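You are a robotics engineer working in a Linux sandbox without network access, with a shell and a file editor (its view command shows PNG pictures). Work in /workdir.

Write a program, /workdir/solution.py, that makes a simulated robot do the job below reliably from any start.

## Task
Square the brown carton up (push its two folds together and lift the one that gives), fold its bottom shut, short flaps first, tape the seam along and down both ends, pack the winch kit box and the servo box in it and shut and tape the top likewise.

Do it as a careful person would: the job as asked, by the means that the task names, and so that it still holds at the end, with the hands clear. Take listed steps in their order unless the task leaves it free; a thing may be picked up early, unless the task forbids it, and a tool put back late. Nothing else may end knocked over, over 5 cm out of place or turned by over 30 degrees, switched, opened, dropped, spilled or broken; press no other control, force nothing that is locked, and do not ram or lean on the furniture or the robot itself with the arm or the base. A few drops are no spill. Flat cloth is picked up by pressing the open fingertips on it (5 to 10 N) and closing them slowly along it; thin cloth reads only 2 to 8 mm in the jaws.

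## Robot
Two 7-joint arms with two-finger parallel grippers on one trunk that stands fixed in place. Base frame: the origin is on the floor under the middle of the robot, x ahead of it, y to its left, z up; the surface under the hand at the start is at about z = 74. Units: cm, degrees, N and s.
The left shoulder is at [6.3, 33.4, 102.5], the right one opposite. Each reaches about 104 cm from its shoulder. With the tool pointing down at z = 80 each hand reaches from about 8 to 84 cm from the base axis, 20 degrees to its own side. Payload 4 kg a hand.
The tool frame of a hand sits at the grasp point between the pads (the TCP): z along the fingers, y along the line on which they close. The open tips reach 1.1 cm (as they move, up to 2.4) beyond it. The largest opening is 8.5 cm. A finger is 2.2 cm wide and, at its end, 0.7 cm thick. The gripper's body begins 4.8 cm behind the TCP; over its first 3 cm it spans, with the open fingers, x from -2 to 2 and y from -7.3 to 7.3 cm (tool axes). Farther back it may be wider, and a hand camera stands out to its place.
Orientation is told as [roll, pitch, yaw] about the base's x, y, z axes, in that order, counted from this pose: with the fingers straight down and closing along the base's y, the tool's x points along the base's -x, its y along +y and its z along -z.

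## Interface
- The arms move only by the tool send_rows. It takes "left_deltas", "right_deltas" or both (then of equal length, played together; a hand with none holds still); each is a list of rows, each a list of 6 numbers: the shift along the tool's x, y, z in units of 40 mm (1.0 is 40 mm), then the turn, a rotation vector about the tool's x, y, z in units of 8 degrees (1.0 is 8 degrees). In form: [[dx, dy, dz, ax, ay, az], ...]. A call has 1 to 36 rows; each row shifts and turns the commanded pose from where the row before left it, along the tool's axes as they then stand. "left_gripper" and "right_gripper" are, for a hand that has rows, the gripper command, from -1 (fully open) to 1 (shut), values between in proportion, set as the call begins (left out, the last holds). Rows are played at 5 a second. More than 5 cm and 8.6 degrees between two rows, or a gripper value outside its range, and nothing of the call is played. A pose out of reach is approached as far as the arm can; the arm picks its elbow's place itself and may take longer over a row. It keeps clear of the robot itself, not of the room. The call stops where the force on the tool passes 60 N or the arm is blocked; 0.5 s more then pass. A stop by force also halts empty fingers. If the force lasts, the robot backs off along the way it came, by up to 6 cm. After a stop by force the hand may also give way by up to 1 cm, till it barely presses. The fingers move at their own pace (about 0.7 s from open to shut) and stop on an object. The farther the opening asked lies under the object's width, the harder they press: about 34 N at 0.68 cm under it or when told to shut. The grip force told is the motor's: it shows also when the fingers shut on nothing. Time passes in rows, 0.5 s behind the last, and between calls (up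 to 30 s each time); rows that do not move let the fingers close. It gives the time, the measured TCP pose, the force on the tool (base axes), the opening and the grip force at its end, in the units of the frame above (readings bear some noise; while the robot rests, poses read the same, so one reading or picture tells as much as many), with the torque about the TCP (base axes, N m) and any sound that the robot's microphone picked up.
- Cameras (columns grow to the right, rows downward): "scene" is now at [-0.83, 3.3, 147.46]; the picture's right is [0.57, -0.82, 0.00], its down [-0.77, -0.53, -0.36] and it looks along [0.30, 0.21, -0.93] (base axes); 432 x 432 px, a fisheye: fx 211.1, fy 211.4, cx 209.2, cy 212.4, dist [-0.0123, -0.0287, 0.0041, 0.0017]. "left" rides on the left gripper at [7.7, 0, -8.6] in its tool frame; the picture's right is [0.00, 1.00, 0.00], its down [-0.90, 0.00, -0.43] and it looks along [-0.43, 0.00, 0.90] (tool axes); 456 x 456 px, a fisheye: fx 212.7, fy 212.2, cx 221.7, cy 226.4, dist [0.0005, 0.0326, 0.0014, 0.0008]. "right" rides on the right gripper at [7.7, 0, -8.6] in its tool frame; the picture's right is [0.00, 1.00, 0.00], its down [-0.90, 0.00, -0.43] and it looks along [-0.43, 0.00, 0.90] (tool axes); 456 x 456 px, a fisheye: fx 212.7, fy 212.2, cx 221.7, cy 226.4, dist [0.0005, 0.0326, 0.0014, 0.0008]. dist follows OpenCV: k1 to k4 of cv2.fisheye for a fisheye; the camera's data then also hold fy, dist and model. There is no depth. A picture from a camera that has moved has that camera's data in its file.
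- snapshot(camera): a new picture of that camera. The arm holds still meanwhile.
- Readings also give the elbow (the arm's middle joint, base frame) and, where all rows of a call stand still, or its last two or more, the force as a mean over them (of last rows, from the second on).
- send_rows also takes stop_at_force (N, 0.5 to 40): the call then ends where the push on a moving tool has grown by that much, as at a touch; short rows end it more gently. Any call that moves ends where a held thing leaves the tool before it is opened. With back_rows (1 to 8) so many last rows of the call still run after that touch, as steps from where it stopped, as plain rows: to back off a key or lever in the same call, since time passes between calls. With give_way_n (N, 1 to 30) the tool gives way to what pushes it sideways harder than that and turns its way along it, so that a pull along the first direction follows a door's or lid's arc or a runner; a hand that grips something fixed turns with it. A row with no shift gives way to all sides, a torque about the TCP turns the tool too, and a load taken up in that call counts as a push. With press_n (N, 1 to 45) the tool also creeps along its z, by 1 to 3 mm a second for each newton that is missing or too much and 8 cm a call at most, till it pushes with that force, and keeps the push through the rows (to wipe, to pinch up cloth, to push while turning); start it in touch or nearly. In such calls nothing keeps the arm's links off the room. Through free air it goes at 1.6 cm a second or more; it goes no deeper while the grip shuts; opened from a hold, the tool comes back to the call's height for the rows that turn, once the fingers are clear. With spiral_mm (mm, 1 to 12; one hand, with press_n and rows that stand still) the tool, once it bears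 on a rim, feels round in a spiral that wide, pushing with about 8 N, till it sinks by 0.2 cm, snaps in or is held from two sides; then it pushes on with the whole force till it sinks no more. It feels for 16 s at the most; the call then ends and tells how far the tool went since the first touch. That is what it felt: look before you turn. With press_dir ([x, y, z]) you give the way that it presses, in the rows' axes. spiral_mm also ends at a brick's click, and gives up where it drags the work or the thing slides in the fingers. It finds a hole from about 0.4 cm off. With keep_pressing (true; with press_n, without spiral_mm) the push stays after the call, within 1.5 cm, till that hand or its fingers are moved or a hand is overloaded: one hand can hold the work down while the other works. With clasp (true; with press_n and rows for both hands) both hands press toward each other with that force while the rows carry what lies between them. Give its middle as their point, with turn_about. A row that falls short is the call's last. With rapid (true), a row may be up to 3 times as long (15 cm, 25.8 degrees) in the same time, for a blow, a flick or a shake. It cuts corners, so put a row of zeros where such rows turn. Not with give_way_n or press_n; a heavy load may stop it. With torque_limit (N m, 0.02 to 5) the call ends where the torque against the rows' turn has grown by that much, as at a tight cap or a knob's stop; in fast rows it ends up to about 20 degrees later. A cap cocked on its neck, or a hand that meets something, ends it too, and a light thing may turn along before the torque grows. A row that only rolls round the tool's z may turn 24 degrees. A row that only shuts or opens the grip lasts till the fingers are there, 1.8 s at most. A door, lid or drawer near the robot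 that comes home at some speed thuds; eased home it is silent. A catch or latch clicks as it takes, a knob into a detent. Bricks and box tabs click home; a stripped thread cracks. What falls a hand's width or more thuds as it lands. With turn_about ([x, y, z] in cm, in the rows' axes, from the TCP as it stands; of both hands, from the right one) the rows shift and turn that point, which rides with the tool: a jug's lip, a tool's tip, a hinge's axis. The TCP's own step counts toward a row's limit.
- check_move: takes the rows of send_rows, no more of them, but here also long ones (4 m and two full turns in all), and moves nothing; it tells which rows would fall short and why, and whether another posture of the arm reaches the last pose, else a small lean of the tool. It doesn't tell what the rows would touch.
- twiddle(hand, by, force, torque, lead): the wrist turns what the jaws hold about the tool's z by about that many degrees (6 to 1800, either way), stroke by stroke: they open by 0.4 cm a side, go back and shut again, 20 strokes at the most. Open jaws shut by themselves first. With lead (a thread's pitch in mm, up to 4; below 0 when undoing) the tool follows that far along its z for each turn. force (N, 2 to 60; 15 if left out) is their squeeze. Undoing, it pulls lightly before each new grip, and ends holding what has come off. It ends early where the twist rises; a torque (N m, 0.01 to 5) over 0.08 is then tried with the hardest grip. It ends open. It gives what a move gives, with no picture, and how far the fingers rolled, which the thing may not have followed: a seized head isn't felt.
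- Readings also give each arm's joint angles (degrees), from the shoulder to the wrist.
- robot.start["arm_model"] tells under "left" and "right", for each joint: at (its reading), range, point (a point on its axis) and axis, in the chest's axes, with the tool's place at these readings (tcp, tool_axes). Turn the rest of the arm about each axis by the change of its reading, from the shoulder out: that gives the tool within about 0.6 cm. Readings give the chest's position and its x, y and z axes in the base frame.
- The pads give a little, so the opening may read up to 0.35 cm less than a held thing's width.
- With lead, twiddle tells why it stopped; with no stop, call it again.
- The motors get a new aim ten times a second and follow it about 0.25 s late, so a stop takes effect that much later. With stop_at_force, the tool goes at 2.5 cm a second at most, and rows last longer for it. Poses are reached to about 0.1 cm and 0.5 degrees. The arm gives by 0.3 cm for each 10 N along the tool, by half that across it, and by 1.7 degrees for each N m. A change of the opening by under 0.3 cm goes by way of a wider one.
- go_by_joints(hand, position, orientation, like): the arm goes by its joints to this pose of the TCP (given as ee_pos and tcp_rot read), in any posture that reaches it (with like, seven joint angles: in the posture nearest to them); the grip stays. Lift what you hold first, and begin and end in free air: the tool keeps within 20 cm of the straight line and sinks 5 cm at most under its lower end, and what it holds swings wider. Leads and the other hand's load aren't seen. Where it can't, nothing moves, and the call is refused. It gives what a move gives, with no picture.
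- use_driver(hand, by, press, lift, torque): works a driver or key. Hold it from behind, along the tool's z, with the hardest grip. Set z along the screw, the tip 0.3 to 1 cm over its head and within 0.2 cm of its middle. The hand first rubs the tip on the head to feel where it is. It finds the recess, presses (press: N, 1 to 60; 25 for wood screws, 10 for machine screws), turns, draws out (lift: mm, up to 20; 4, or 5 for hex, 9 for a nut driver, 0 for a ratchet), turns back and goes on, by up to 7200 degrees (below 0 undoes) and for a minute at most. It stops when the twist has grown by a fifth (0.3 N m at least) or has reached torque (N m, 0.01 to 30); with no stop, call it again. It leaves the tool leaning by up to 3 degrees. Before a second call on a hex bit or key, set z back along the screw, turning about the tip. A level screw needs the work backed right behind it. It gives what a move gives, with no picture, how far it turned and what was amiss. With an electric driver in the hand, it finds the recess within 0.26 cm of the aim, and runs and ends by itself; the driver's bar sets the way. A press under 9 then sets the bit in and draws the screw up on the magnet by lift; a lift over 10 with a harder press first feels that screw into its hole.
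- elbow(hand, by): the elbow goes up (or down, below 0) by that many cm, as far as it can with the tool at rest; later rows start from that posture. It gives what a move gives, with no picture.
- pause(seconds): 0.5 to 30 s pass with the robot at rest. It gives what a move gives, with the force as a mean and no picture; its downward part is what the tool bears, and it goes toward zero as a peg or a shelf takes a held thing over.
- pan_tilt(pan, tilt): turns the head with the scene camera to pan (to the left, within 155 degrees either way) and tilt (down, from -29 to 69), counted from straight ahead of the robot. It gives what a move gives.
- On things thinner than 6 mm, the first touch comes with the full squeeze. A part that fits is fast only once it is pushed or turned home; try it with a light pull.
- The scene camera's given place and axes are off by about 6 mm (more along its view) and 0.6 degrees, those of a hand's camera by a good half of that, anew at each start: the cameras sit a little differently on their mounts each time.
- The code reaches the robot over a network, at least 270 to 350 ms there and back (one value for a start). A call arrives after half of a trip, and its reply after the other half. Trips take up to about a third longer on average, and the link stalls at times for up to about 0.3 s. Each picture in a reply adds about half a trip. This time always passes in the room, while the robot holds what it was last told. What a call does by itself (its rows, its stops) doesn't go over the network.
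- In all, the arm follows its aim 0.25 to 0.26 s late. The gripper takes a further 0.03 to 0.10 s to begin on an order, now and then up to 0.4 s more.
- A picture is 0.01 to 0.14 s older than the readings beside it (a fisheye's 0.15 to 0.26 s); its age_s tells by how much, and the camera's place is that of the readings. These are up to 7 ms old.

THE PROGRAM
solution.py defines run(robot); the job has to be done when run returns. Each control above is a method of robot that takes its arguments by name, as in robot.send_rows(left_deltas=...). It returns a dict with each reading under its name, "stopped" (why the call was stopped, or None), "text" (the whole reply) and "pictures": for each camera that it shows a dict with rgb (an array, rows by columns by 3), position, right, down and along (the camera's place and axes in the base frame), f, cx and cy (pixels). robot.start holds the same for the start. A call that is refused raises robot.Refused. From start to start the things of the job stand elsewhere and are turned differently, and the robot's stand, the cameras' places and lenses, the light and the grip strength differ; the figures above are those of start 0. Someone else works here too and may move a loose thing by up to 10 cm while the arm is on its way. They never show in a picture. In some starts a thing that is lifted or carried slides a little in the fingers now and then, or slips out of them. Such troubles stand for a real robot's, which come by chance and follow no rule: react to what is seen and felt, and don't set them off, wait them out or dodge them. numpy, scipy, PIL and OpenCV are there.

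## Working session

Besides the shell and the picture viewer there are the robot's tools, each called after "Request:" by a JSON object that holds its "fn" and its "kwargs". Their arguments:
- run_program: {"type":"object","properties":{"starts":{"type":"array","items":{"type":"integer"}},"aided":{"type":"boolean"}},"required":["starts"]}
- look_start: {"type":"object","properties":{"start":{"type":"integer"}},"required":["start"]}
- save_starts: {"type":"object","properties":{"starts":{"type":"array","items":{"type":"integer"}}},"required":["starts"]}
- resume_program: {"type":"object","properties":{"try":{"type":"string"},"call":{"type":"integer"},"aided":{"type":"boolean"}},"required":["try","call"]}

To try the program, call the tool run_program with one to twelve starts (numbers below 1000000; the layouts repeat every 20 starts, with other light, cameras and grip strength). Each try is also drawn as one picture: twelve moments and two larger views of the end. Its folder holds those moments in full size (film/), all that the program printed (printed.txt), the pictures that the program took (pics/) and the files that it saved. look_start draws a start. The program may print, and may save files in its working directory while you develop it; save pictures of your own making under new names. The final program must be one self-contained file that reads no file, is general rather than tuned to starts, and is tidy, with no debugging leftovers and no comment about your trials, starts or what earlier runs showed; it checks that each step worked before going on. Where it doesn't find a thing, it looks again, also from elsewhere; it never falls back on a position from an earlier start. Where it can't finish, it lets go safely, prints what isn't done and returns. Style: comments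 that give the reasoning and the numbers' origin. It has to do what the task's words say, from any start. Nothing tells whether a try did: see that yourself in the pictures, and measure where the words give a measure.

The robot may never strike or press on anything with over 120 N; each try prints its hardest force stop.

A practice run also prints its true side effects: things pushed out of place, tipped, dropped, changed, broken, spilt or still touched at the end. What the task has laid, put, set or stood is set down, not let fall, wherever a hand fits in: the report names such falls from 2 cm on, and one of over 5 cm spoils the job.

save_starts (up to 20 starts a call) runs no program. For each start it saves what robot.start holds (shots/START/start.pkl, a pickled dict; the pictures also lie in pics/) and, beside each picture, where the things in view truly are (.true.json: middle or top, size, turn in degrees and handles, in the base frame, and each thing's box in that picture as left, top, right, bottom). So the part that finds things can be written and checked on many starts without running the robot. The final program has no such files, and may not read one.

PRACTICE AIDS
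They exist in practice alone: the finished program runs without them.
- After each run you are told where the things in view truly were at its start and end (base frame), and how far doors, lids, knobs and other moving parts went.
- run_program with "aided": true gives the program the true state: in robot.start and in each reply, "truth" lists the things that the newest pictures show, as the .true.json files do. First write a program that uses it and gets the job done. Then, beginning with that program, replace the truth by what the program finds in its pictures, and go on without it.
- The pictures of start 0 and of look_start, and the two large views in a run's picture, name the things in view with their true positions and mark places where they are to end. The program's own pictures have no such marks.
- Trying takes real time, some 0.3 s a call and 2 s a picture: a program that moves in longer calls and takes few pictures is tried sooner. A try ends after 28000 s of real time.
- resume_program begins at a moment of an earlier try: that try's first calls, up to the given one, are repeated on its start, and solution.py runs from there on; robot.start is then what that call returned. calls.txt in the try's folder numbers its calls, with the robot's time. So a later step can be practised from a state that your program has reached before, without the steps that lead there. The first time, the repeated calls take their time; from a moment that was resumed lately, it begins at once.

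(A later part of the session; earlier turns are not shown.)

```bash
cd /workdir && ls && wc -l src/*.py
```

```text
bd.sh
chk.py
crop.py
dev
dry.py
last.sh
lg.py
lg.sh
mk.sh
mont.py
old
pics
rs.py
runs
sheet.py
shots
smoke.py
solution.py
src
start0
tmp
vt.py
   47 src/hook.py
  116 src/p0_head.py
   97 src/p1_arm.py
  162 src/p2_hands.py
  115 src/p3_things.py
  293 src/p4_vision.py
  153 src/p5_moves.py
  743 src/p6_job.py
   15 src/x_break.py
   13 src/x_cam.py
   49 src/x_job.py
    7 src/x_survey.py
 1810 total
```

```bash
cd /workdir && cat src/p0*.py src/p1*.py src/p2*.py
```

```text
"""Erect a flat carton, tape its bottom, pack two boxes in it and tape its top.

Units are cm, degrees and N; places are in the robot's base frame.
"""
import itertools
import math
from collections import namedtuple

import cv2
import numpy as np
from scipy.optimize import minimize
from scipy.spatial.transform import Rotation

X, Y, Z = np.eye(3)
LEFT, RIGHT = BOTH = ("left", "right")
SIDE = {LEFT: 1.0, RIGHT: -1.0}
TABLE = 74.0

Pose = namedtuple("Pose", "p R")


class Trouble(Exception):
    """A step did not go as planned; the caller may clear the hands and try again."""


# ------------------------------------------------------------------ geometry

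def vec(*parts):
    return np.array(parts, float)


def unit(v):
    return np.asarray(v, float) / np.linalg.norm(v)


def sin(deg):
    return math.sin(math.radians(deg))


def cos(deg):
    return math.cos(math.radians(deg))


def wrap(deg, period=360.0):
    return (deg + period / 2) % period - period / 2


def heading(deg):
    """The level direction that is turned by deg from straight ahead."""
    return vec(cos(deg), sin(deg), 0)


def at_height(p, z):
    return vec(p[0], p[1], z)


def rot(axis, deg):
    x, y, z = axis
    c, s = cos(deg), sin(deg)
    k = 1 - c
    return np.array([[c + x * x * k, x * y * k - z * s, x * z * k + y * s],
                     [y * x * k + z * s, c + y * y * k, y * z * k - x * s],
                     [z * x * k - y * s, z * y * k + x * s, c + z * z * k]])


def turn_of(R):
    """Rotation vector of R, in degrees."""
    v = vec(R[2, 1] - R[1, 2], R[0, 2] - R[2, 0], R[1, 0] - R[0, 1]) / 2
    s, c = np.linalg.norm(v), (np.trace(R) - 1) / 2
    if s < 1e-4:
        return np.degrees(v) if c > 0 else Rotation.from_matrix(R).as_rotvec(degrees=True)
    return v / s * math.degrees(math.atan2(s, c))


def frame(z, x):
    """Tool axes with the fingers along z and the camera's side as near to x as can be."""
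    z = unit(z)
    x = unit(x - z * (x @ z))
    return np.column_stack([x, np.cross(z, x), z])


def leaning(inward, deg):
    """Tool axes with the fingers pointing down and by deg inward, the camera outside."""
    return frame(inward * sin(deg) - Z * cos(deg), -inward * cos(deg) - Z * sin(deg))


def shifted(pose, by):
    return Pose(pose.p + by, pose.R)


def between(a, b, step=4.0, turn=7.5, pivot=np.zeros(3)):
    """Poses from a (left out) to b; the point pivot (tool axes) goes in a straight line."""
    twist = turn_of(a.R.T @ b.R)
    angle = np.linalg.norm(twist)
    start, end = a.p + a.R @ pivot, b.p + b.R @ pivot
    way = np.linalg.norm(end - start) + math.radians(angle) * np.linalg.norm(pivot)
    count = max(1, math.ceil(way / step - 1e-6), math.ceil(angle / turn - 1e-6))
    poses = []
    for u in np.arange(1, count + 1) / count:
        R = a.R @ rot(twist / angle, angle * u) if angle > 1e-6 else b.R
        poses.append(Pose(start + (end - start) * u - R @ pivot, R))
    return poses


def through(*poses, **pace):
    return [pose for a, b in zip(poses, poses[1:]) for pose in between(a, b, **pace)]


def apart(a, b):
    """How far two poses differ; 2.5 degrees count like 1 cm."""
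    return np.linalg.norm(a.p - b.p) + np.linalg.norm(turn_of(a.R.T @ b.R)) / 2.5


def nearest(path, pose):
    return int(np.argmin([apart(step, pose) for step in path]))


# ---------------------------------------------------------------- kinematics

class Arm:
    """One arm's kinematics, used to choose a posture that lasts through a whole step."""

    def __init__(self, start, hand):
        model, chest = start["arm_model"][hand], np.array(start["chest position"])
        self.side = SIDE[hand]
        self.zero = np.array(model["at"])
        self.low, self.high = np.array(model["range"]).T
        self.points = np.array(model["point"]) + chest
        self.axes = np.array([unit(axis) for axis in model["axis"]])
        tool_x, _, tool_z = np.array(model["tool_axes"])
        self.tool = Pose(np.array(model["tcp"]) + chest, frame(tool_z, tool_x))

    def forward(self, q):
        """The tool's pose, and a point and the direction of each joint's axis."""
        R, shift = np.eye(3), np.zeros(3)
        points, axes = np.empty((7, 3)), np.empty((7, 3))
        for i, angle in enumerate(q - self.zero):
            points[i], axes[i] = R @ self.points[i] + shift, R @ self.axes[i]
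            R = R @ rot(self.axes[i], angle)
            shift = points[i] - R @ self.points[i]
        return Pose(R @ self.tool.p + shift, R @ self.tool.R), points, axes

    def solve(self, pose, q, rounds=12):
        """Least joint motion from q to the pose, which is how the robot follows rows.

        Gives the angles, the joint points and the Jacobian, or None if out of reach.
        """
        for _ in range(rounds):
            tool, points, axes = self.forward(q)
            # Lengths count in units of the hand's 30 cm, to weigh like angles.
            error = np.r_[(pose.p - tool.p) / 30, np.radians(turn_of(pose.R @ tool.R.T))]
            J = np.vstack([np.cross(axes, tool.p - points).T / 30, axes.T])
            size = np.linalg.norm(error)
            if size < 3e-3:
                return q, points, J
            step = J.T @ np.linalg.solve(J @ J.T + 1e-3 * np.eye(6), error)
            q = q + np.degrees(step) * min(1.0, 0.5 / size)
        return None

    def margin(self, q):
        return min(np.min(q - self.low), np.min(self.high - q))

    def postures(self, pose):
        """Postures at the pose, with the elbow swung round step by step."""
        seeds = (vec(0, 35, swing, 90, 0, 70, 0) for swing in (0, -60, 60))
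        first = next(filter(None, (self.solve(pose, q, 60) for q in seeds)), None)
        found = [first[0]] if first else []
        for way in (1, -1) if first else ():
            q, _, J = first
            idle = np.linalg.svd(J)[2][-1] * way
            for _ in range(22):
                result = self.solve(pose, q + 14 * idle)
                if not result or result[1][3, 2] < TABLE + 20:
                    break
                q, _, J = result
                new = np.linalg.svd(J)[2][-1]
                idle = new if new @ idle > 0 else -new
                found.append(q)
        # Half turns of the joints on both sides of a hinge mirror that hinge's angle.
        found = [q if q[1] > 0 else q * [1, -1, 1, 1, 1, 1, 1] + [180, 0, 180, 0, 0, 0, 0]
                 for q in found]
        found = [q if q[5] > 0 else q * [1, 1, 1, 1, 1, -1, 1] + [0, 0, 0, 0, 180, 0, 180]
                 for q in found]
        return [q for q in map(wrap, found) if self.margin(q) > 1]

    def elbow_room(self, elbow):
        """The elbow stays up, clear of the head and of the other arm. The left one also stays
        within the robot's own width, for a wall may stand on that side. Scaled like degrees."""
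        ahead, out, up = elbow * [1, self.side, 1]
        return min(1.5 * (up - 95), 1.5 * (out - 8), 2 * ahead + 10,
                   4 * (44 - out) if self.side > 0 else math.inf)

    def merit(self, q, path):
        """How well a posture lasts along a path; about the least joint margin in degrees."""
        worst = 25.0
        for pose in path:
            result = self.solve(pose, q)
            if not result:
                return -math.inf
            q, points, _ = result
            worst = min(worst, self.margin(q), self.elbow_room(points[3]))
        return worst

    def plan(self, path, now, as_is):
        """The best merit and its posture at the path's start; None where rows do as well."""
        def worth(q):
            # On the way there all joints turn evenly, and the elbow bulges out.
            way = min(self.elbow_room(self.forward(step)[1][3]) for step in np.linspace(now, q, 7)[1:])
            return min(self.merit(q, path), 2 * way + 10) - 0.012 * np.abs(q - now).sum()
        best = max(self.postures(path[0]), key=worth, default=None)
        if best is None or worth(best) <= as_is + 2:
            return as_is, None
        return self.merit(best, path), best

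# -------------------------------------------------------------------- motion

DOWN = np.diag([-1.0, 1.0, -1.0])     # tool axes at roll, pitch and yaw 0
OPEN, SHUT = 8.5, 0.0


def tip_length(gap):
    """How far the fingertips reach beyond the TCP; they swing back as they open."""
    return float(np.interp(gap, [0, 3, 5, 7, 8.5], [2.4, 2.3, 2.05, 1.6, 1.1]))


def putting(point, R, part):
    """The pose with axes R that puts a part of the hand (tool axes) at the point."""
    return Pose(point - R @ part, R)


class Hands:
    """Moves the hands along poses in the base frame and keeps the newest readings."""

    def __init__(self, robot):
        self.robot = robot
        self.reading = robot.start
        self.arm = {hand: Arm(robot.start, hand) for hand in BOTH}
        self.aim = {hand: self.pose(hand) for hand in BOTH}
        self.loaded = set()           # hands that hold something
        self.heard = []

    def pose(self, hand):
        angles = self.reading[hand + "_tcp_rot"]
        return Pose(vec(*self.reading[hand + "_ee_pos"]),
                    Rotation.from_euler("xyz", angles, degrees=True).as_matrix() @ DOWN)

    def force(self, hand):
        return vec(*self.reading[hand + "_wrist_force"])

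    def gap(self, hand):
        return self.reading[hand + "_finger_gap"]

    def joints(self, hand):
        return vec(*self.reading[hand + "_joint angles"])

    def call(self, name, keep=(), **arguments):
        """Calls the robot. Hands not named in keep take their next rows from where they are."""
        try:
            self.reading = getattr(self.robot, name)(**arguments)
        except self.robot.Refused as refusal:
            raise Trouble(f"{name} was refused: {refusal}") from None
        for hand in BOTH:
            if hand not in keep or self.reading["stopped"]:
                self.aim[hand] = self.pose(hand)
        self.heard += [line for line in self.reading["text"].splitlines() if "heard" in line]
        return self.reading["stopped"]

    def count(self, sound):
        return sum(line.count(sound) for line in self.heard)

    def at_rest(self, hand):
        """Once a push is off, the hand is where it aims."""
        self.aim[hand] = self.pose(hand)

    def rows(self, hand, path):
        poses = [self.aim[hand]] + path
        return [np.r_[a.R.T @ (b.p - a.p) / 4, turn_of(a.R.T @ b.R) / 8].tolist()
                for a, b in zip(poses, poses[1:])]

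    def play(self, paths, gaps=None, **options):
        """Plays a path for one hand or both. Tells whether a wanted touch ended it."""
        count = max(map(len, paths.values()))
        paths = {hand: path + path[-1:] * (count - len(path)) for hand, path in paths.items()}
        feeling = "press_n" in options
        arguments = {hand + "_deltas": self.rows(hand, path[:36]) for hand, path in paths.items()}
        for hand, gap in (gaps or {}).items():
            arguments[hand + "_gripper"] = 1 - 2 * gap / OPEN
        stopped = self.call("send_rows", keep=() if feeling else paths, **arguments, **options)
        # Whatever is carried here is over 2 cm thick.
        emptied = {hand for hand in self.loaded if self.gap(hand) < 1.2}
        if emptied:
            self.loaded -= emptied
            raise Trouble("the load slipped out of the hand")
        if stopped and "left the tool" in stopped:
            # Empty fingers that come off a surface give this stop too: go on.
            return self.play({hand: self.rest_of(hand, path) for hand, path in paths.items()},
                             gaps, **options)
        if stopped:
            if "stop_at_force" in options:
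                return True
            raise Trouble(stopped)
        for hand, path in paths.items() if not feeling else ():
            self.aim[hand] = path[:36][-1]
            miss = np.linalg.norm(self.pose(hand).p - self.aim[hand].p)
            # Unloaded, the hand is where it aims, so the sum of the rows cannot drift.
            if miss > 2.5 or hand not in self.loaded and np.linalg.norm(self.force(hand)) < 2.5:
                self.aim[hand] = self.pose(hand)
            if miss > 2.5:
                raise Trouble(f"the {hand} hand fell {miss:.0f} cm short")
        if count > 36:
            return self.play({hand: path[36:] for hand, path in paths.items()}, **options)
        return False

    def follow(self, paths, **options):
        """Makes the steps of these paths from wherever pressing has taken each hand."""
        for first in range(0, len(next(iter(paths.values()))) - 1, 36):
            self.aim.update({hand: path[first] for hand, path in paths.items()})
            self.play({hand: path[first + 1:first + 37] for hand, path in paths.items()}, **options)
            if any(apart(path[:first + 37][-1], self.pose(hand)) > 6 for hand, path in paths.items()):
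                raise Trouble("the hands have strayed from their way")

    def rest_of(self, hand, path):
        here = self.aim[hand]
        index = nearest(path, here)
        return between(here, path[index]) + path[index + 1:]

    def move(self, goals, gaps=None, step=4.0, turn=7.5, **options):
        """Moves each hand straight to its goal, or through its list of goals."""
        paths = {hand: through(self.aim[hand], *(goal if isinstance(goal, list) else [goal]),
                               step=step, turn=turn) for hand, goal in goals.items()}
        return self.play(paths, gaps, **options)

    def shift(self, shifts, **options):
        return self.move({hand: shifted(self.aim[hand], by) for hand, by in shifts.items()},
                         **options)

    def jaws(self, gaps):
        self.play({hand: [self.aim[hand]] for hand in gaps}, gaps)

    def press(self, hand, path, direction, force, **options):
        """Follows the path while pushing along direction (base axes) with that force."""
        self.play({hand: path}, press_n=force,
                  press_dir=(self.aim[hand].R.T @ direction).tolist(), **options)

    def lasting(self, hand, poses):
        """How well the present posture lasts through these poses, and the best posture for them."""
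        arm, now = self.arm[hand], self.joints(hand)
        path = poses[:1] + through(*poses, step=9, turn=18)
        as_is = arm.merit(now, between(self.aim[hand], poses[0], 9, 18) + path)
        # 12 degrees of margin cover what the robot's own choice of elbow adds.
        return (as_is, None) if as_is >= 12 else arm.plan(path, now, as_is)

    def reach(self, plans, gaps=None):
        """Takes each hand to the first of its poses, in a posture that lasts through the rest.

        Rows are preferred: they go straight, while a move by the joints swings out.
        """
        for hand, poses in plans.items():
            merit, posture = self.lasting(hand, poses)
            if merit == -math.inf:
                raise Trouble(f"the {hand} hand cannot reach {np.round(poses[0].p)}")
            if posture is not None:
                angles = Rotation.from_matrix(poses[0].R @ DOWN).as_euler("xyz", degrees=True)
                stopped = self.call("go_by_joints", hand=hand, position=poses[0].p.tolist(),
                                    orientation=angles.tolist(), like=posture.tolist())
                if stopped:
                    raise Trouble(stopped)
        self.move({hand: poses[0] for hand, poses in plans.items()}, gaps)

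    def reaches(self, hand, path):
        return "(row" not in self.robot.check_move(**{hand + "_deltas": self.rows(hand, path)})["text"]

    def picture(self, camera):
        return self.robot.snapshot(camera=camera)["pictures"][camera]
```

```bash
cd /workdir && cat src/p3*.py src/p4*.py
```

```text
# ---------------------------------------------------------------- the things

# Colour classes of a pixel. HIDDEN is the robot itself or outside the picture.
HIDDEN, PLAIN, BRIGHT, SHADE, DARK, BROWN, RED, GREEN, BLUE, TEAL = range(10)


def evidence(votes):
    """What a pixel of each class says for a part being there; -1 unless votes names it."""
    table = np.full(10, -1.0, np.float32)
    for colour, vote in {HIDDEN: 0, **votes}.items():
        table[colour] = vote
    return table


def block(x, y, z):
    """The six faces of a block that spans these three ranges."""
    corners = np.array(list(itertools.product(x, y, z)), float)
    return list(corners[[[0, 1, 3, 2], [4, 5, 7, 6], [0, 1, 5, 4],
                         [2, 3, 7, 6], [0, 2, 6, 4], [1, 3, 7, 5]]])


class Place(namedtuple("Place", "x y yaw")):
    """Where a thing stands on the table, and the heading of its own x axis."""

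    @property
    def along(self):
        return heading(self.yaw)

    @property
    def across(self):
        return heading(self.yaw + 90)

    def point(self, along=0.0, across=0.0, up=0.0):
        return vec(self.x, self.y, TABLE + up) + self.along * along + self.across * across

    def turned_near(self, yaw):
        """The same place for a thing that looks alike after half a turn."""
        return self._replace(yaw=yaw + wrap(self.yaw - yaw, 180))

    def distance(self, other):
        return math.hypot(self.x - other.x, self.y - other.y)


# parts: (evidence, faces) pairs; a later part covers an earlier one. The faces are in the
# thing's own axes, with z from the table up. patch: the height and the width of its
# colour's patch, where a search sets out from. period: the turn that leaves it alike.
Shape = namedtuple("Shape", "name parts colour patch period glossy")

# The carton, measured between the middles of its 0.35 cm card.
LENGTH, WIDTH, DEPTH, FLAP, CARD = 22.3, 15.35, 10.1, 7.5, 0.35
CARD_EVIDENCE = evidence({BROWN: 1, DARK: 0, BRIGHT: -0.6, RED: 0, GREEN: 0, BLUE: 0})
TUBE = DEPTH / 2 + FLAP               # half its length with the flaps straight out


def carton_shape(faces, height):
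    return Shape("carton", [(CARD_EVIDENCE, faces)], BROWN, (height, 20), 180, False)


def flat_carton():
    """Its x axis runs from fold to fold."""
    half = (LENGTH + WIDTH) / 2 - CARD
    return carton_shape(block((-half, half), (-TUBE, TUBE), (0, 0.9)), 0.9)


def lying_carton(corner=90.0):
    """A tube on a long wall, x across that wall; corner is its inner angle at the +x edge."""
    lean = vec(-cos(corner), 0, sin(corner)) * WIDTH
    low = [vec(s * LENGTH / 2, 0, CARD / 2) for s in (1, -1)]
    ring = [low[0], low[0] + lean, low[1] + lean, low[1]]
    return carton_shape([np.array([a - Y * TUBE, a + Y * TUBE, b + Y * TUBE, b - Y * TUBE])
                         for a, b in zip(ring, ring[1:] + ring[:1])], WIDTH / 2)


def rim_height(on_flaps):
    """Height over the table of the top of a standing carton's walls."""
    return DEPTH + (FLAP if on_flaps else CARD)


def standing_carton(on_flaps, short=0.0, long=0.0):
    """x along the seam; the upper flaps are folded inward by short and long degrees."""
    rim, faces = rim_height(on_flaps), []
    for out, half, side, fold in ((X, LENGTH / 2, Y * WIDTH / 2, short),
                                  (Y, WIDTH / 2, X * LENGTH / 2, long)):
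        for sign in (1, -1):
            foot = sign * out * (half + CARD / 2)
            hinge = foot + Z * rim
            tip = hinge + FLAP * (Z * cos(fold) - sign * out * sin(fold))
            faces += [np.array([a - side, a + side, b + side, b - side])
                      for a, b in ((foot, hinge), (hinge, tip))]
    return carton_shape(faces, rim / 2 + 2)


def box_shape(name, colour, length, width, height):
    """A coloured box; a white strip takes up a third of its top. Its gloss may glare."""
    body = block((-length / 2, length / 2), (-width / 2, width / 2), (0, height))
    strip = block((-length / 2, length / 2), (-width / 2, -width / 6), (height, height))[-1:]
    return Shape(name, [(evidence({colour: 1, DARK: 0.5, SHADE: 0, BRIGHT: -0.1, TEAL: 0}), body),
                        (evidence({BRIGHT: 0.5, PLAIN: -0.1, SHADE: -0.5}), strip)],
                 colour, (0.7 * height, width), 360, True)


Box = namedtuple("Box", "length width height shape")
WINCH = Box(12.0, 5.5, 4.4, box_shape("winch kit box", GREEN, 12.0, 5.5, 4.4))
SERVO = Box(7.5, 5.0, 3.6, box_shape("servo box", BLUE, 7.5, 5.0, 3.6))

# The tape gun, lying on its side: x from the handle to the roller, measured from its middle.
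HUB = vec(3.65, 0.9, 5.5)
GUN = Shape("tape gun",
            [(evidence({RED: 1, DARK: 0, BRIGHT: -0.5, BROWN: -0.5}),
              block((-15.35, -2.6), (-2.8, -0.6), (1.4, 4.4))),
             (evidence({RED: 1, DARK: 0, BRIGHT: -0.3}),
              [np.array([HUB + 3.8 * heading(a) for a in range(0, 360, 20)])])],
            RED, (4.5, 16), 360, False)


# -------------------------------------------------------------------- vision

def colour_classes(rgb, table):
    """Classes by hue, saturation and brightness, all relative to the table's own colour."""
    hue, saturation, value = cv2.split(cv2.cvtColor(rgb / table.astype(np.float32),
                                                    cv2.COLOR_RGB2HSV))
    classes = np.select([value < 0.42, value < 0.72, value < 1.13], [DARK, SHADE, PLAIN], BRIGHT)
    burnt = rgb[..., :2].min(axis=2) > 250
    classes[burnt] = BRIGHT
    # The table's saturation stays under 0.1. Card has 0.42, so its edge lies at half of
    # that, but it pales where the picture is burnt out. In the dark, noise looks like colour.
    floor = np.where(value < 0.42, 0.3, 0.14) + (value < 0.14)
    card = np.where(burnt, 0.09, floor + 0.07)
    for colour, low, high, least in ((RED, -25, 17, floor), (BROWN, 17, 68, card),
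                                     (GREEN, 68, 162, floor), (TEAL, 162, 192, floor),
                                     (BLUE, 192, 270, floor)):
        classes[(saturation > least) & ((hue - low) % 360 < high - low)] = colour
    return classes.astype(np.uint8)


class View:
    """A fisheye picture, with the robot's own parts masked out."""

    def __init__(self, camera, picture, balls):
        self.camera, self.rgb = camera, picture["rgb"]
        self.position = vec(*picture["position"])
        self.axes = np.array([picture[name] for name in ("right", "down", "along")], float)
        self.focal, self.centre = vec(picture["f"], picture["fy"]), vec(picture["cx"], picture["cy"])
        self.bend = np.r_[picture["dist"][::-1], 1.0]
        self.table = None
        self.clear = np.zeros(self.rgb.shape[:2], np.uint8)
        middle = self.rgb.shape[0] // 2
        cv2.circle(self.clear, (middle, middle), int(1.03 * middle), 1, -1)
        if camera != "scene":
            self.clear[self.own_fingers()] = 0
        for centre, radius in balls:
            way = centre - self.position
            distance = np.linalg.norm(way)
            if distance > 2.5 * radius and way @ self.axes[2] > 0.2 * distance:
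                size = 1.15 * self.focal[0] * math.asin(radius / distance)
                cv2.circle(self.clear, tuple(map(int, self.project(centre))), int(size), 0, -1)

    def own_fingers(self):
        """The black fingers: the dark, colourless patch that rises from the lower edge."""
        smooth = cv2.blur(self.rgb, (3, 3)).astype(int)
        height, width = smooth.shape[:2]
        base = smooth[-40:-10, width // 2 - 60:width // 2 + 60].max(axis=2)
        dark = (smooth.max(axis=2) < 35 + 2.2 * np.median(base)) & (np.ptp(smooth, axis=2) < 20)
        dark[:height // 2] = False
        _, labels = cv2.connectedComponents(dark.astype(np.uint8))
        fingers = dark & (labels == labels[-25, width // 2])
        return cv2.dilate(fingers.astype(np.uint8), np.ones((7, 7), np.uint8)) > 0

    def project(self, points):
        local = (points - self.position) @ self.axes.T
        off = np.hypot(local[..., 0], local[..., 1]) + 1e-9
        angle = np.arctan2(off, local[..., 2])
        angle = angle * np.where(angle < 1.3, np.polyval(self.bend, angle ** 2), 2)
        return self.centre + self.focal * local[..., :2] * (angle / off)[..., None]

    def sample(self, points):
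        """Colours at a grid of points in the room, and which of them are in clear view."""
        pixels = self.project(points).astype(np.float32)
        return (cv2.remap(self.rgb, pixels, None, cv2.INTER_LINEAR),
                cv2.remap(self.clear, pixels, None, cv2.INTER_NEAREST) > 0)

    def classes(self, points):
        rgb, clear = self.sample(points)
        return colour_classes(rgb, self.table) * clear

    def table_colour(self):
        """The usual colour of what is bright and nearly grey in the middle of the table."""
        rgb, clear = self.sample(level_grid((36, 66), (-55, 35), TABLE, 1.0))
        rgb = rgb[clear].astype(float)
        grey = rgb[(rgb.max(axis=1) > 80) & (np.ptp(rgb, axis=1) < 0.22 * rgb.max(axis=1))]
        return np.median(grey, axis=0) if len(grey) > 100 else vec(190, 190, 190)


def level_grid(xs, ys, z, step):
    x, y = np.meshgrid(np.arange(*xs, step), np.arange(*ys, step), indexing="ij")
    return np.dstack([x, y, np.full(x.shape, z)])


class Window:
    """The part of a view around a thing, redrawn as a pinhole picture so edges are straight."""

    SIZE = 280

    def __init__(self, view, shape, place):
        corners = np.vstack([face for _, faces in shape.parts for face in faces])
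        middle = place.point(up=corners[:, 2].max() / 2)
        radius = np.linalg.norm(corners - Z * corners[:, 2].max() / 2, axis=1).max() + 6
        self.view, self.distance = view, np.linalg.norm(middle - view.position)
        self.axes = frame(middle - view.position, view.axes[0]).T
        half = math.tan(min(math.asin(min(radius / self.distance, 1)), 1.0))
        self.focal = self.SIZE / 2 / half
        steps = (np.arange(self.SIZE) - self.SIZE / 2) / self.focal
        rays = np.dstack([*np.meshgrid(steps, steps), np.ones((self.SIZE, self.SIZE))])
        self.classes = view.classes(view.position + rays @ self.axes)
        # A blur of 0.25 cm lets views that disagree a little settle on their mean.
        blur = 0.25 * self.focal / self.distance
        self.votes = [cv2.GaussianBlur(votes[self.classes], (0, 0), blur)
                      for votes, _ in shape.parts]
        self.cell = (self.distance / self.focal) ** 2

    def trust(self, shape):
        """A mounting error grows with the distance; gloss glares when seen from straight above."""
        slant = math.degrees(math.acos(-self.axes[2, 2]))
        glare = np.interp(slant, [20, 33], [0.03, 1]) if shape.glossy else 1
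        return glare * (0.4 if self.view.table.min() > 250 else 1) / (self.distance + 15) ** 2

    def outline(self, shape, pose):
        """Which part of the shape each pixel would show; 0 for none."""
        image = np.zeros((self.SIZE, self.SIZE), np.uint8)
        R, shift = self.axes @ pose.R, self.axes @ (pose.p - self.view.position)
        for number, (_, faces) in enumerate(shape.parts, 1):
            local = np.array(faces) @ R.T + shift
            pixels = self.SIZE / 2 + self.focal * local[..., :2] / np.maximum(local[..., 2:], 1)
            for face in np.rint(16 * pixels).astype(np.int32):
                cv2.fillConvexPoly(image, face, number, cv2.LINE_8, 4)
        return image

    def score(self, shape, pose):
        """The evidence inside the outline, in square cm."""
        image = self.outline(shape, pose)
        return self.cell * sum(float(np.vdot(votes, (image == number).astype(np.float32)))
                               for number, votes in enumerate(self.votes, 1))

    def seen(self, shape, pose):
        """The area of the outline that is in clear view."""
        return self.cell * np.count_nonzero(self.outline(shape, pose) * self.classes)


def standing_at(place):
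    return Pose(place.point(), rot(Z, place.yaw))


def climb(score, start, steps, fineness):
    """The values near start with the best score."""
    start, steps = vec(*start), vec(*steps)
    simplex = np.vstack([np.zeros(len(start)), np.eye(len(start))])
    best = minimize(lambda u: -score(start + u * steps), simplex[0], method="Nelder-Mead",
                    options={"initial_simplex": simplex, "xatol": fineness, "fatol": math.inf})
    return start + best.x * steps


def mounting_error(view, tool):
    """How far a hand's camera sits from its given place, in tool axes.

    The outline of the open fingertips is known (2.2 by 0.7 cm; their rounded end shows 0.9
    beyond the TCP), so the error is the shift that lays this outline on the edge from black to bright.
    """
    corners = np.array([[1.1, 4.95, 0.1], [1.1, 4.95, 0.9], [1.1, 4.25, 0.9],
                        [-1.1, 4.25, 0.9], [-1.1, 4.25, -1.8]])
    sides = np.array([np.linspace(a, b, 8)[1:-1] for a, b in zip(corners, corners[1:])])
    sides = np.vstack([sides, (sides * [1, -1, 1])[:, ::-1]])
    light = cv2.GaussianBlur(view.rgb.max(axis=2).astype(np.float32), (0, 0), 1.2)

    def contrast(error):
        pixels = view.project((sides - error) @ tool.R.T + tool.p)
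        out = (pixels[:, -1:] - pixels[:, :1])[..., ::-1] * [-1, 1]
        out *= 2 / np.linalg.norm(out, axis=-1, keepdims=True)
        outside, inside = (cv2.remap(light, spots.astype(np.float32), None, cv2.INTER_LINEAR)
                           for spots in (pixels + out, pixels - out))
        return np.mean(outside - inside)

    coarse = max(itertools.product(np.arange(-0.9, 1, 0.2), repeat=3), key=contrast)
    return climb(contrast, coarse, (0.1, 0.1, 0.1), 0.1)


# share: how much of the outline agrees with the views, up to 1; evidence: how much in all.
Fit = namedtuple("Fit", "place share evidence")


class Sight:
    """Fits the outlines of known shapes to a few views of one moment."""

    def __init__(self, views):
        self.views = views

    def windows(self, shape, place):
        windows = [Window(view, shape, place) for view in self.views]
        return [(window, window.trust(shape)) for window in windows]

    @staticmethod
    def score(windows, shape, place):
        pose = standing_at(place)
        return sum(weight * window.score(shape, pose) for window, weight in windows)

    def fit(self, shape, guess, turns=(0,)):
        """The best place near the guess."""
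        def score(place):
            return self.score(windows, shape, Place(*place))

        windows = self.windows(shape, guess)
        starts = [guess._replace(yaw=guess.yaw + turn) for turn in turns]
        place = Place(*max((climb(score, start, (2.5, 2.5, 12), 0.1) for start in starts), key=score))
        if place.distance(guess) > 2:
            windows = self.windows(shape, place)
        place = Place(*climb(score, place, (0.6, 0.6, 2), 0.03))
        seen = sum(weight * window.seen(shape, standing_at(place)) for window, weight in windows)
        return Fit(place, score(place) / max(seen, 1e-9), score(place))

    def search(self, shape):
        """Fits the shape, turned every way, at the largest patch of its colour on the table."""
        height, size = shape.patch
        grid = level_grid((16, 84), (-84, 48), TABLE + height, 0.5)
        votes = 0.0
        for view in self.views:
            classes = view.classes(grid)
            near = 1 / (np.linalg.norm(grid - view.position, axis=2) + 40) ** 2
            votes += near * np.select([classes == shape.colour, classes == HIDDEN], [1, 0], -0.2)
        density = cv2.GaussianBlur(votes, (0, 0), 0.7 * size)
        x, y, _ = grid[np.unravel_index(density.argmax(), density.shape)]
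        return self.fit(shape, Place(x, y, 0.0), range(0, shape.period, 30))

    def colour_inside(self, colour, carton):
        """The largest area of this colour that a view shows through the open carton's rim."""
        grid = level_grid((-10, 10), (-6.5, 6.5), rim_height(False), 0.25)
        points = grid @ rot(Z, carton.yaw).T + carton.point()
        return max(np.count_nonzero(view.classes(points) == colour) for view in self.views) / 16

    def table_edge(self):
        """How far ahead the table begins: the floor before it is much darker than its top."""
        view = self.views[0]
        grid = level_grid((8, 48), (-30, 10), TABLE, 0.5)
        rgb, clear = view.sample(grid)
        lit = ((rgb / view.table).max(axis=2) > 0.7) & clear
        share = lit.sum(axis=1) / np.maximum(clear.sum(axis=1), 1)
        return grid[np.flatnonzero(share < 0.5).max(initial=0), 0, 0]


def swapped_share(before, now):
    """How much of the gun's red hub and brown tape has changed places between two pictures.

    Both fill the middle of the holding hand's view from close by, so even a small slide shows.
    """
    first, second = (colour_classes(view.rgb[170:300], view.table) for view in (before, now))
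    gun = np.isin(first, (RED, BROWN)) & np.isin(second, (RED, BROWN))
    return np.count_nonzero(gun & (first != second)) / max(np.count_nonzero(gun), 1)


def robot_balls(hands, camera):
    """Balls that cover the arms, save the camera's own hand."""
    balls = []
    for hand in BOTH:
        tool, points, _ = hands.arm[hand].forward(hands.joints(hand))
        chain = [points[1], points[3], points[5], tool.p - 12 * tool.R[:, 2]]
        if hand == camera:
            chain.pop()
        else:
            spread = 1 + hands.gap(hand) / 2
            balls += [(tool.p + tool.R @ offset, radius) for offset, radius in (
                (vec(7.7, 0, -9.5), 3.5), (vec(0, 3.5, -6), 4), (vec(0, -3.5, -6), 4),
                (vec(0, spread, -1.5), 2.6), (vec(0, -spread, -1.5), 2.6),
                (vec(0, spread - 0.5, 1), 1.8), (vec(0, 0.5 - spread, 1), 1.8))]
        balls += [(a + (b - a) * u, 5.3) for a, b in zip(chain, chain[1:])
                  for u in np.linspace(0, 1, 10)]
    return balls


class Eyes:
    """The three cameras, each with the correction of its mounting and its colour cast."""

    CAMERAS = ("scene",) + BOTH

    def __init__(self, hands):
        self.hands = hands
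        self.error = {hand: mounting_error(View(hand, hands.reading["pictures"][hand], []),
                                           hands.pose(hand)) for hand in BOTH}
        self.error["scene"] = np.zeros(3)
        self.table = {}

    def view(self, camera):
        view = View(camera, self.hands.picture(camera), robot_balls(self.hands, camera))
        axes = self.hands.pose(camera).R if camera in BOTH else np.eye(3)
        view.position += axes @ self.error[camera]
        if camera not in self.table:
            self.table[camera] = view.table_colour()
        view.table = self.table[camera]
        return view

    def look(self, *cameras):
        return Sight([self.view(camera) for camera in cameras or self.CAMERAS])

    def align_scene(self, sight, shape, place):
        """The scene camera is the less exact one: shift it till it agrees with the hands'."""
        scene, *others = sight.views
        near, far = (Sight(views).fit(shape, place) for views in (others, [scene]))
        if min(near.share, far.share) > 0.6 and near.place.distance(far.place) < 3:
            self.error["scene"] += near.place.point() - far.place.point()
            scene.position += near.place.point() - far.place.point()
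```

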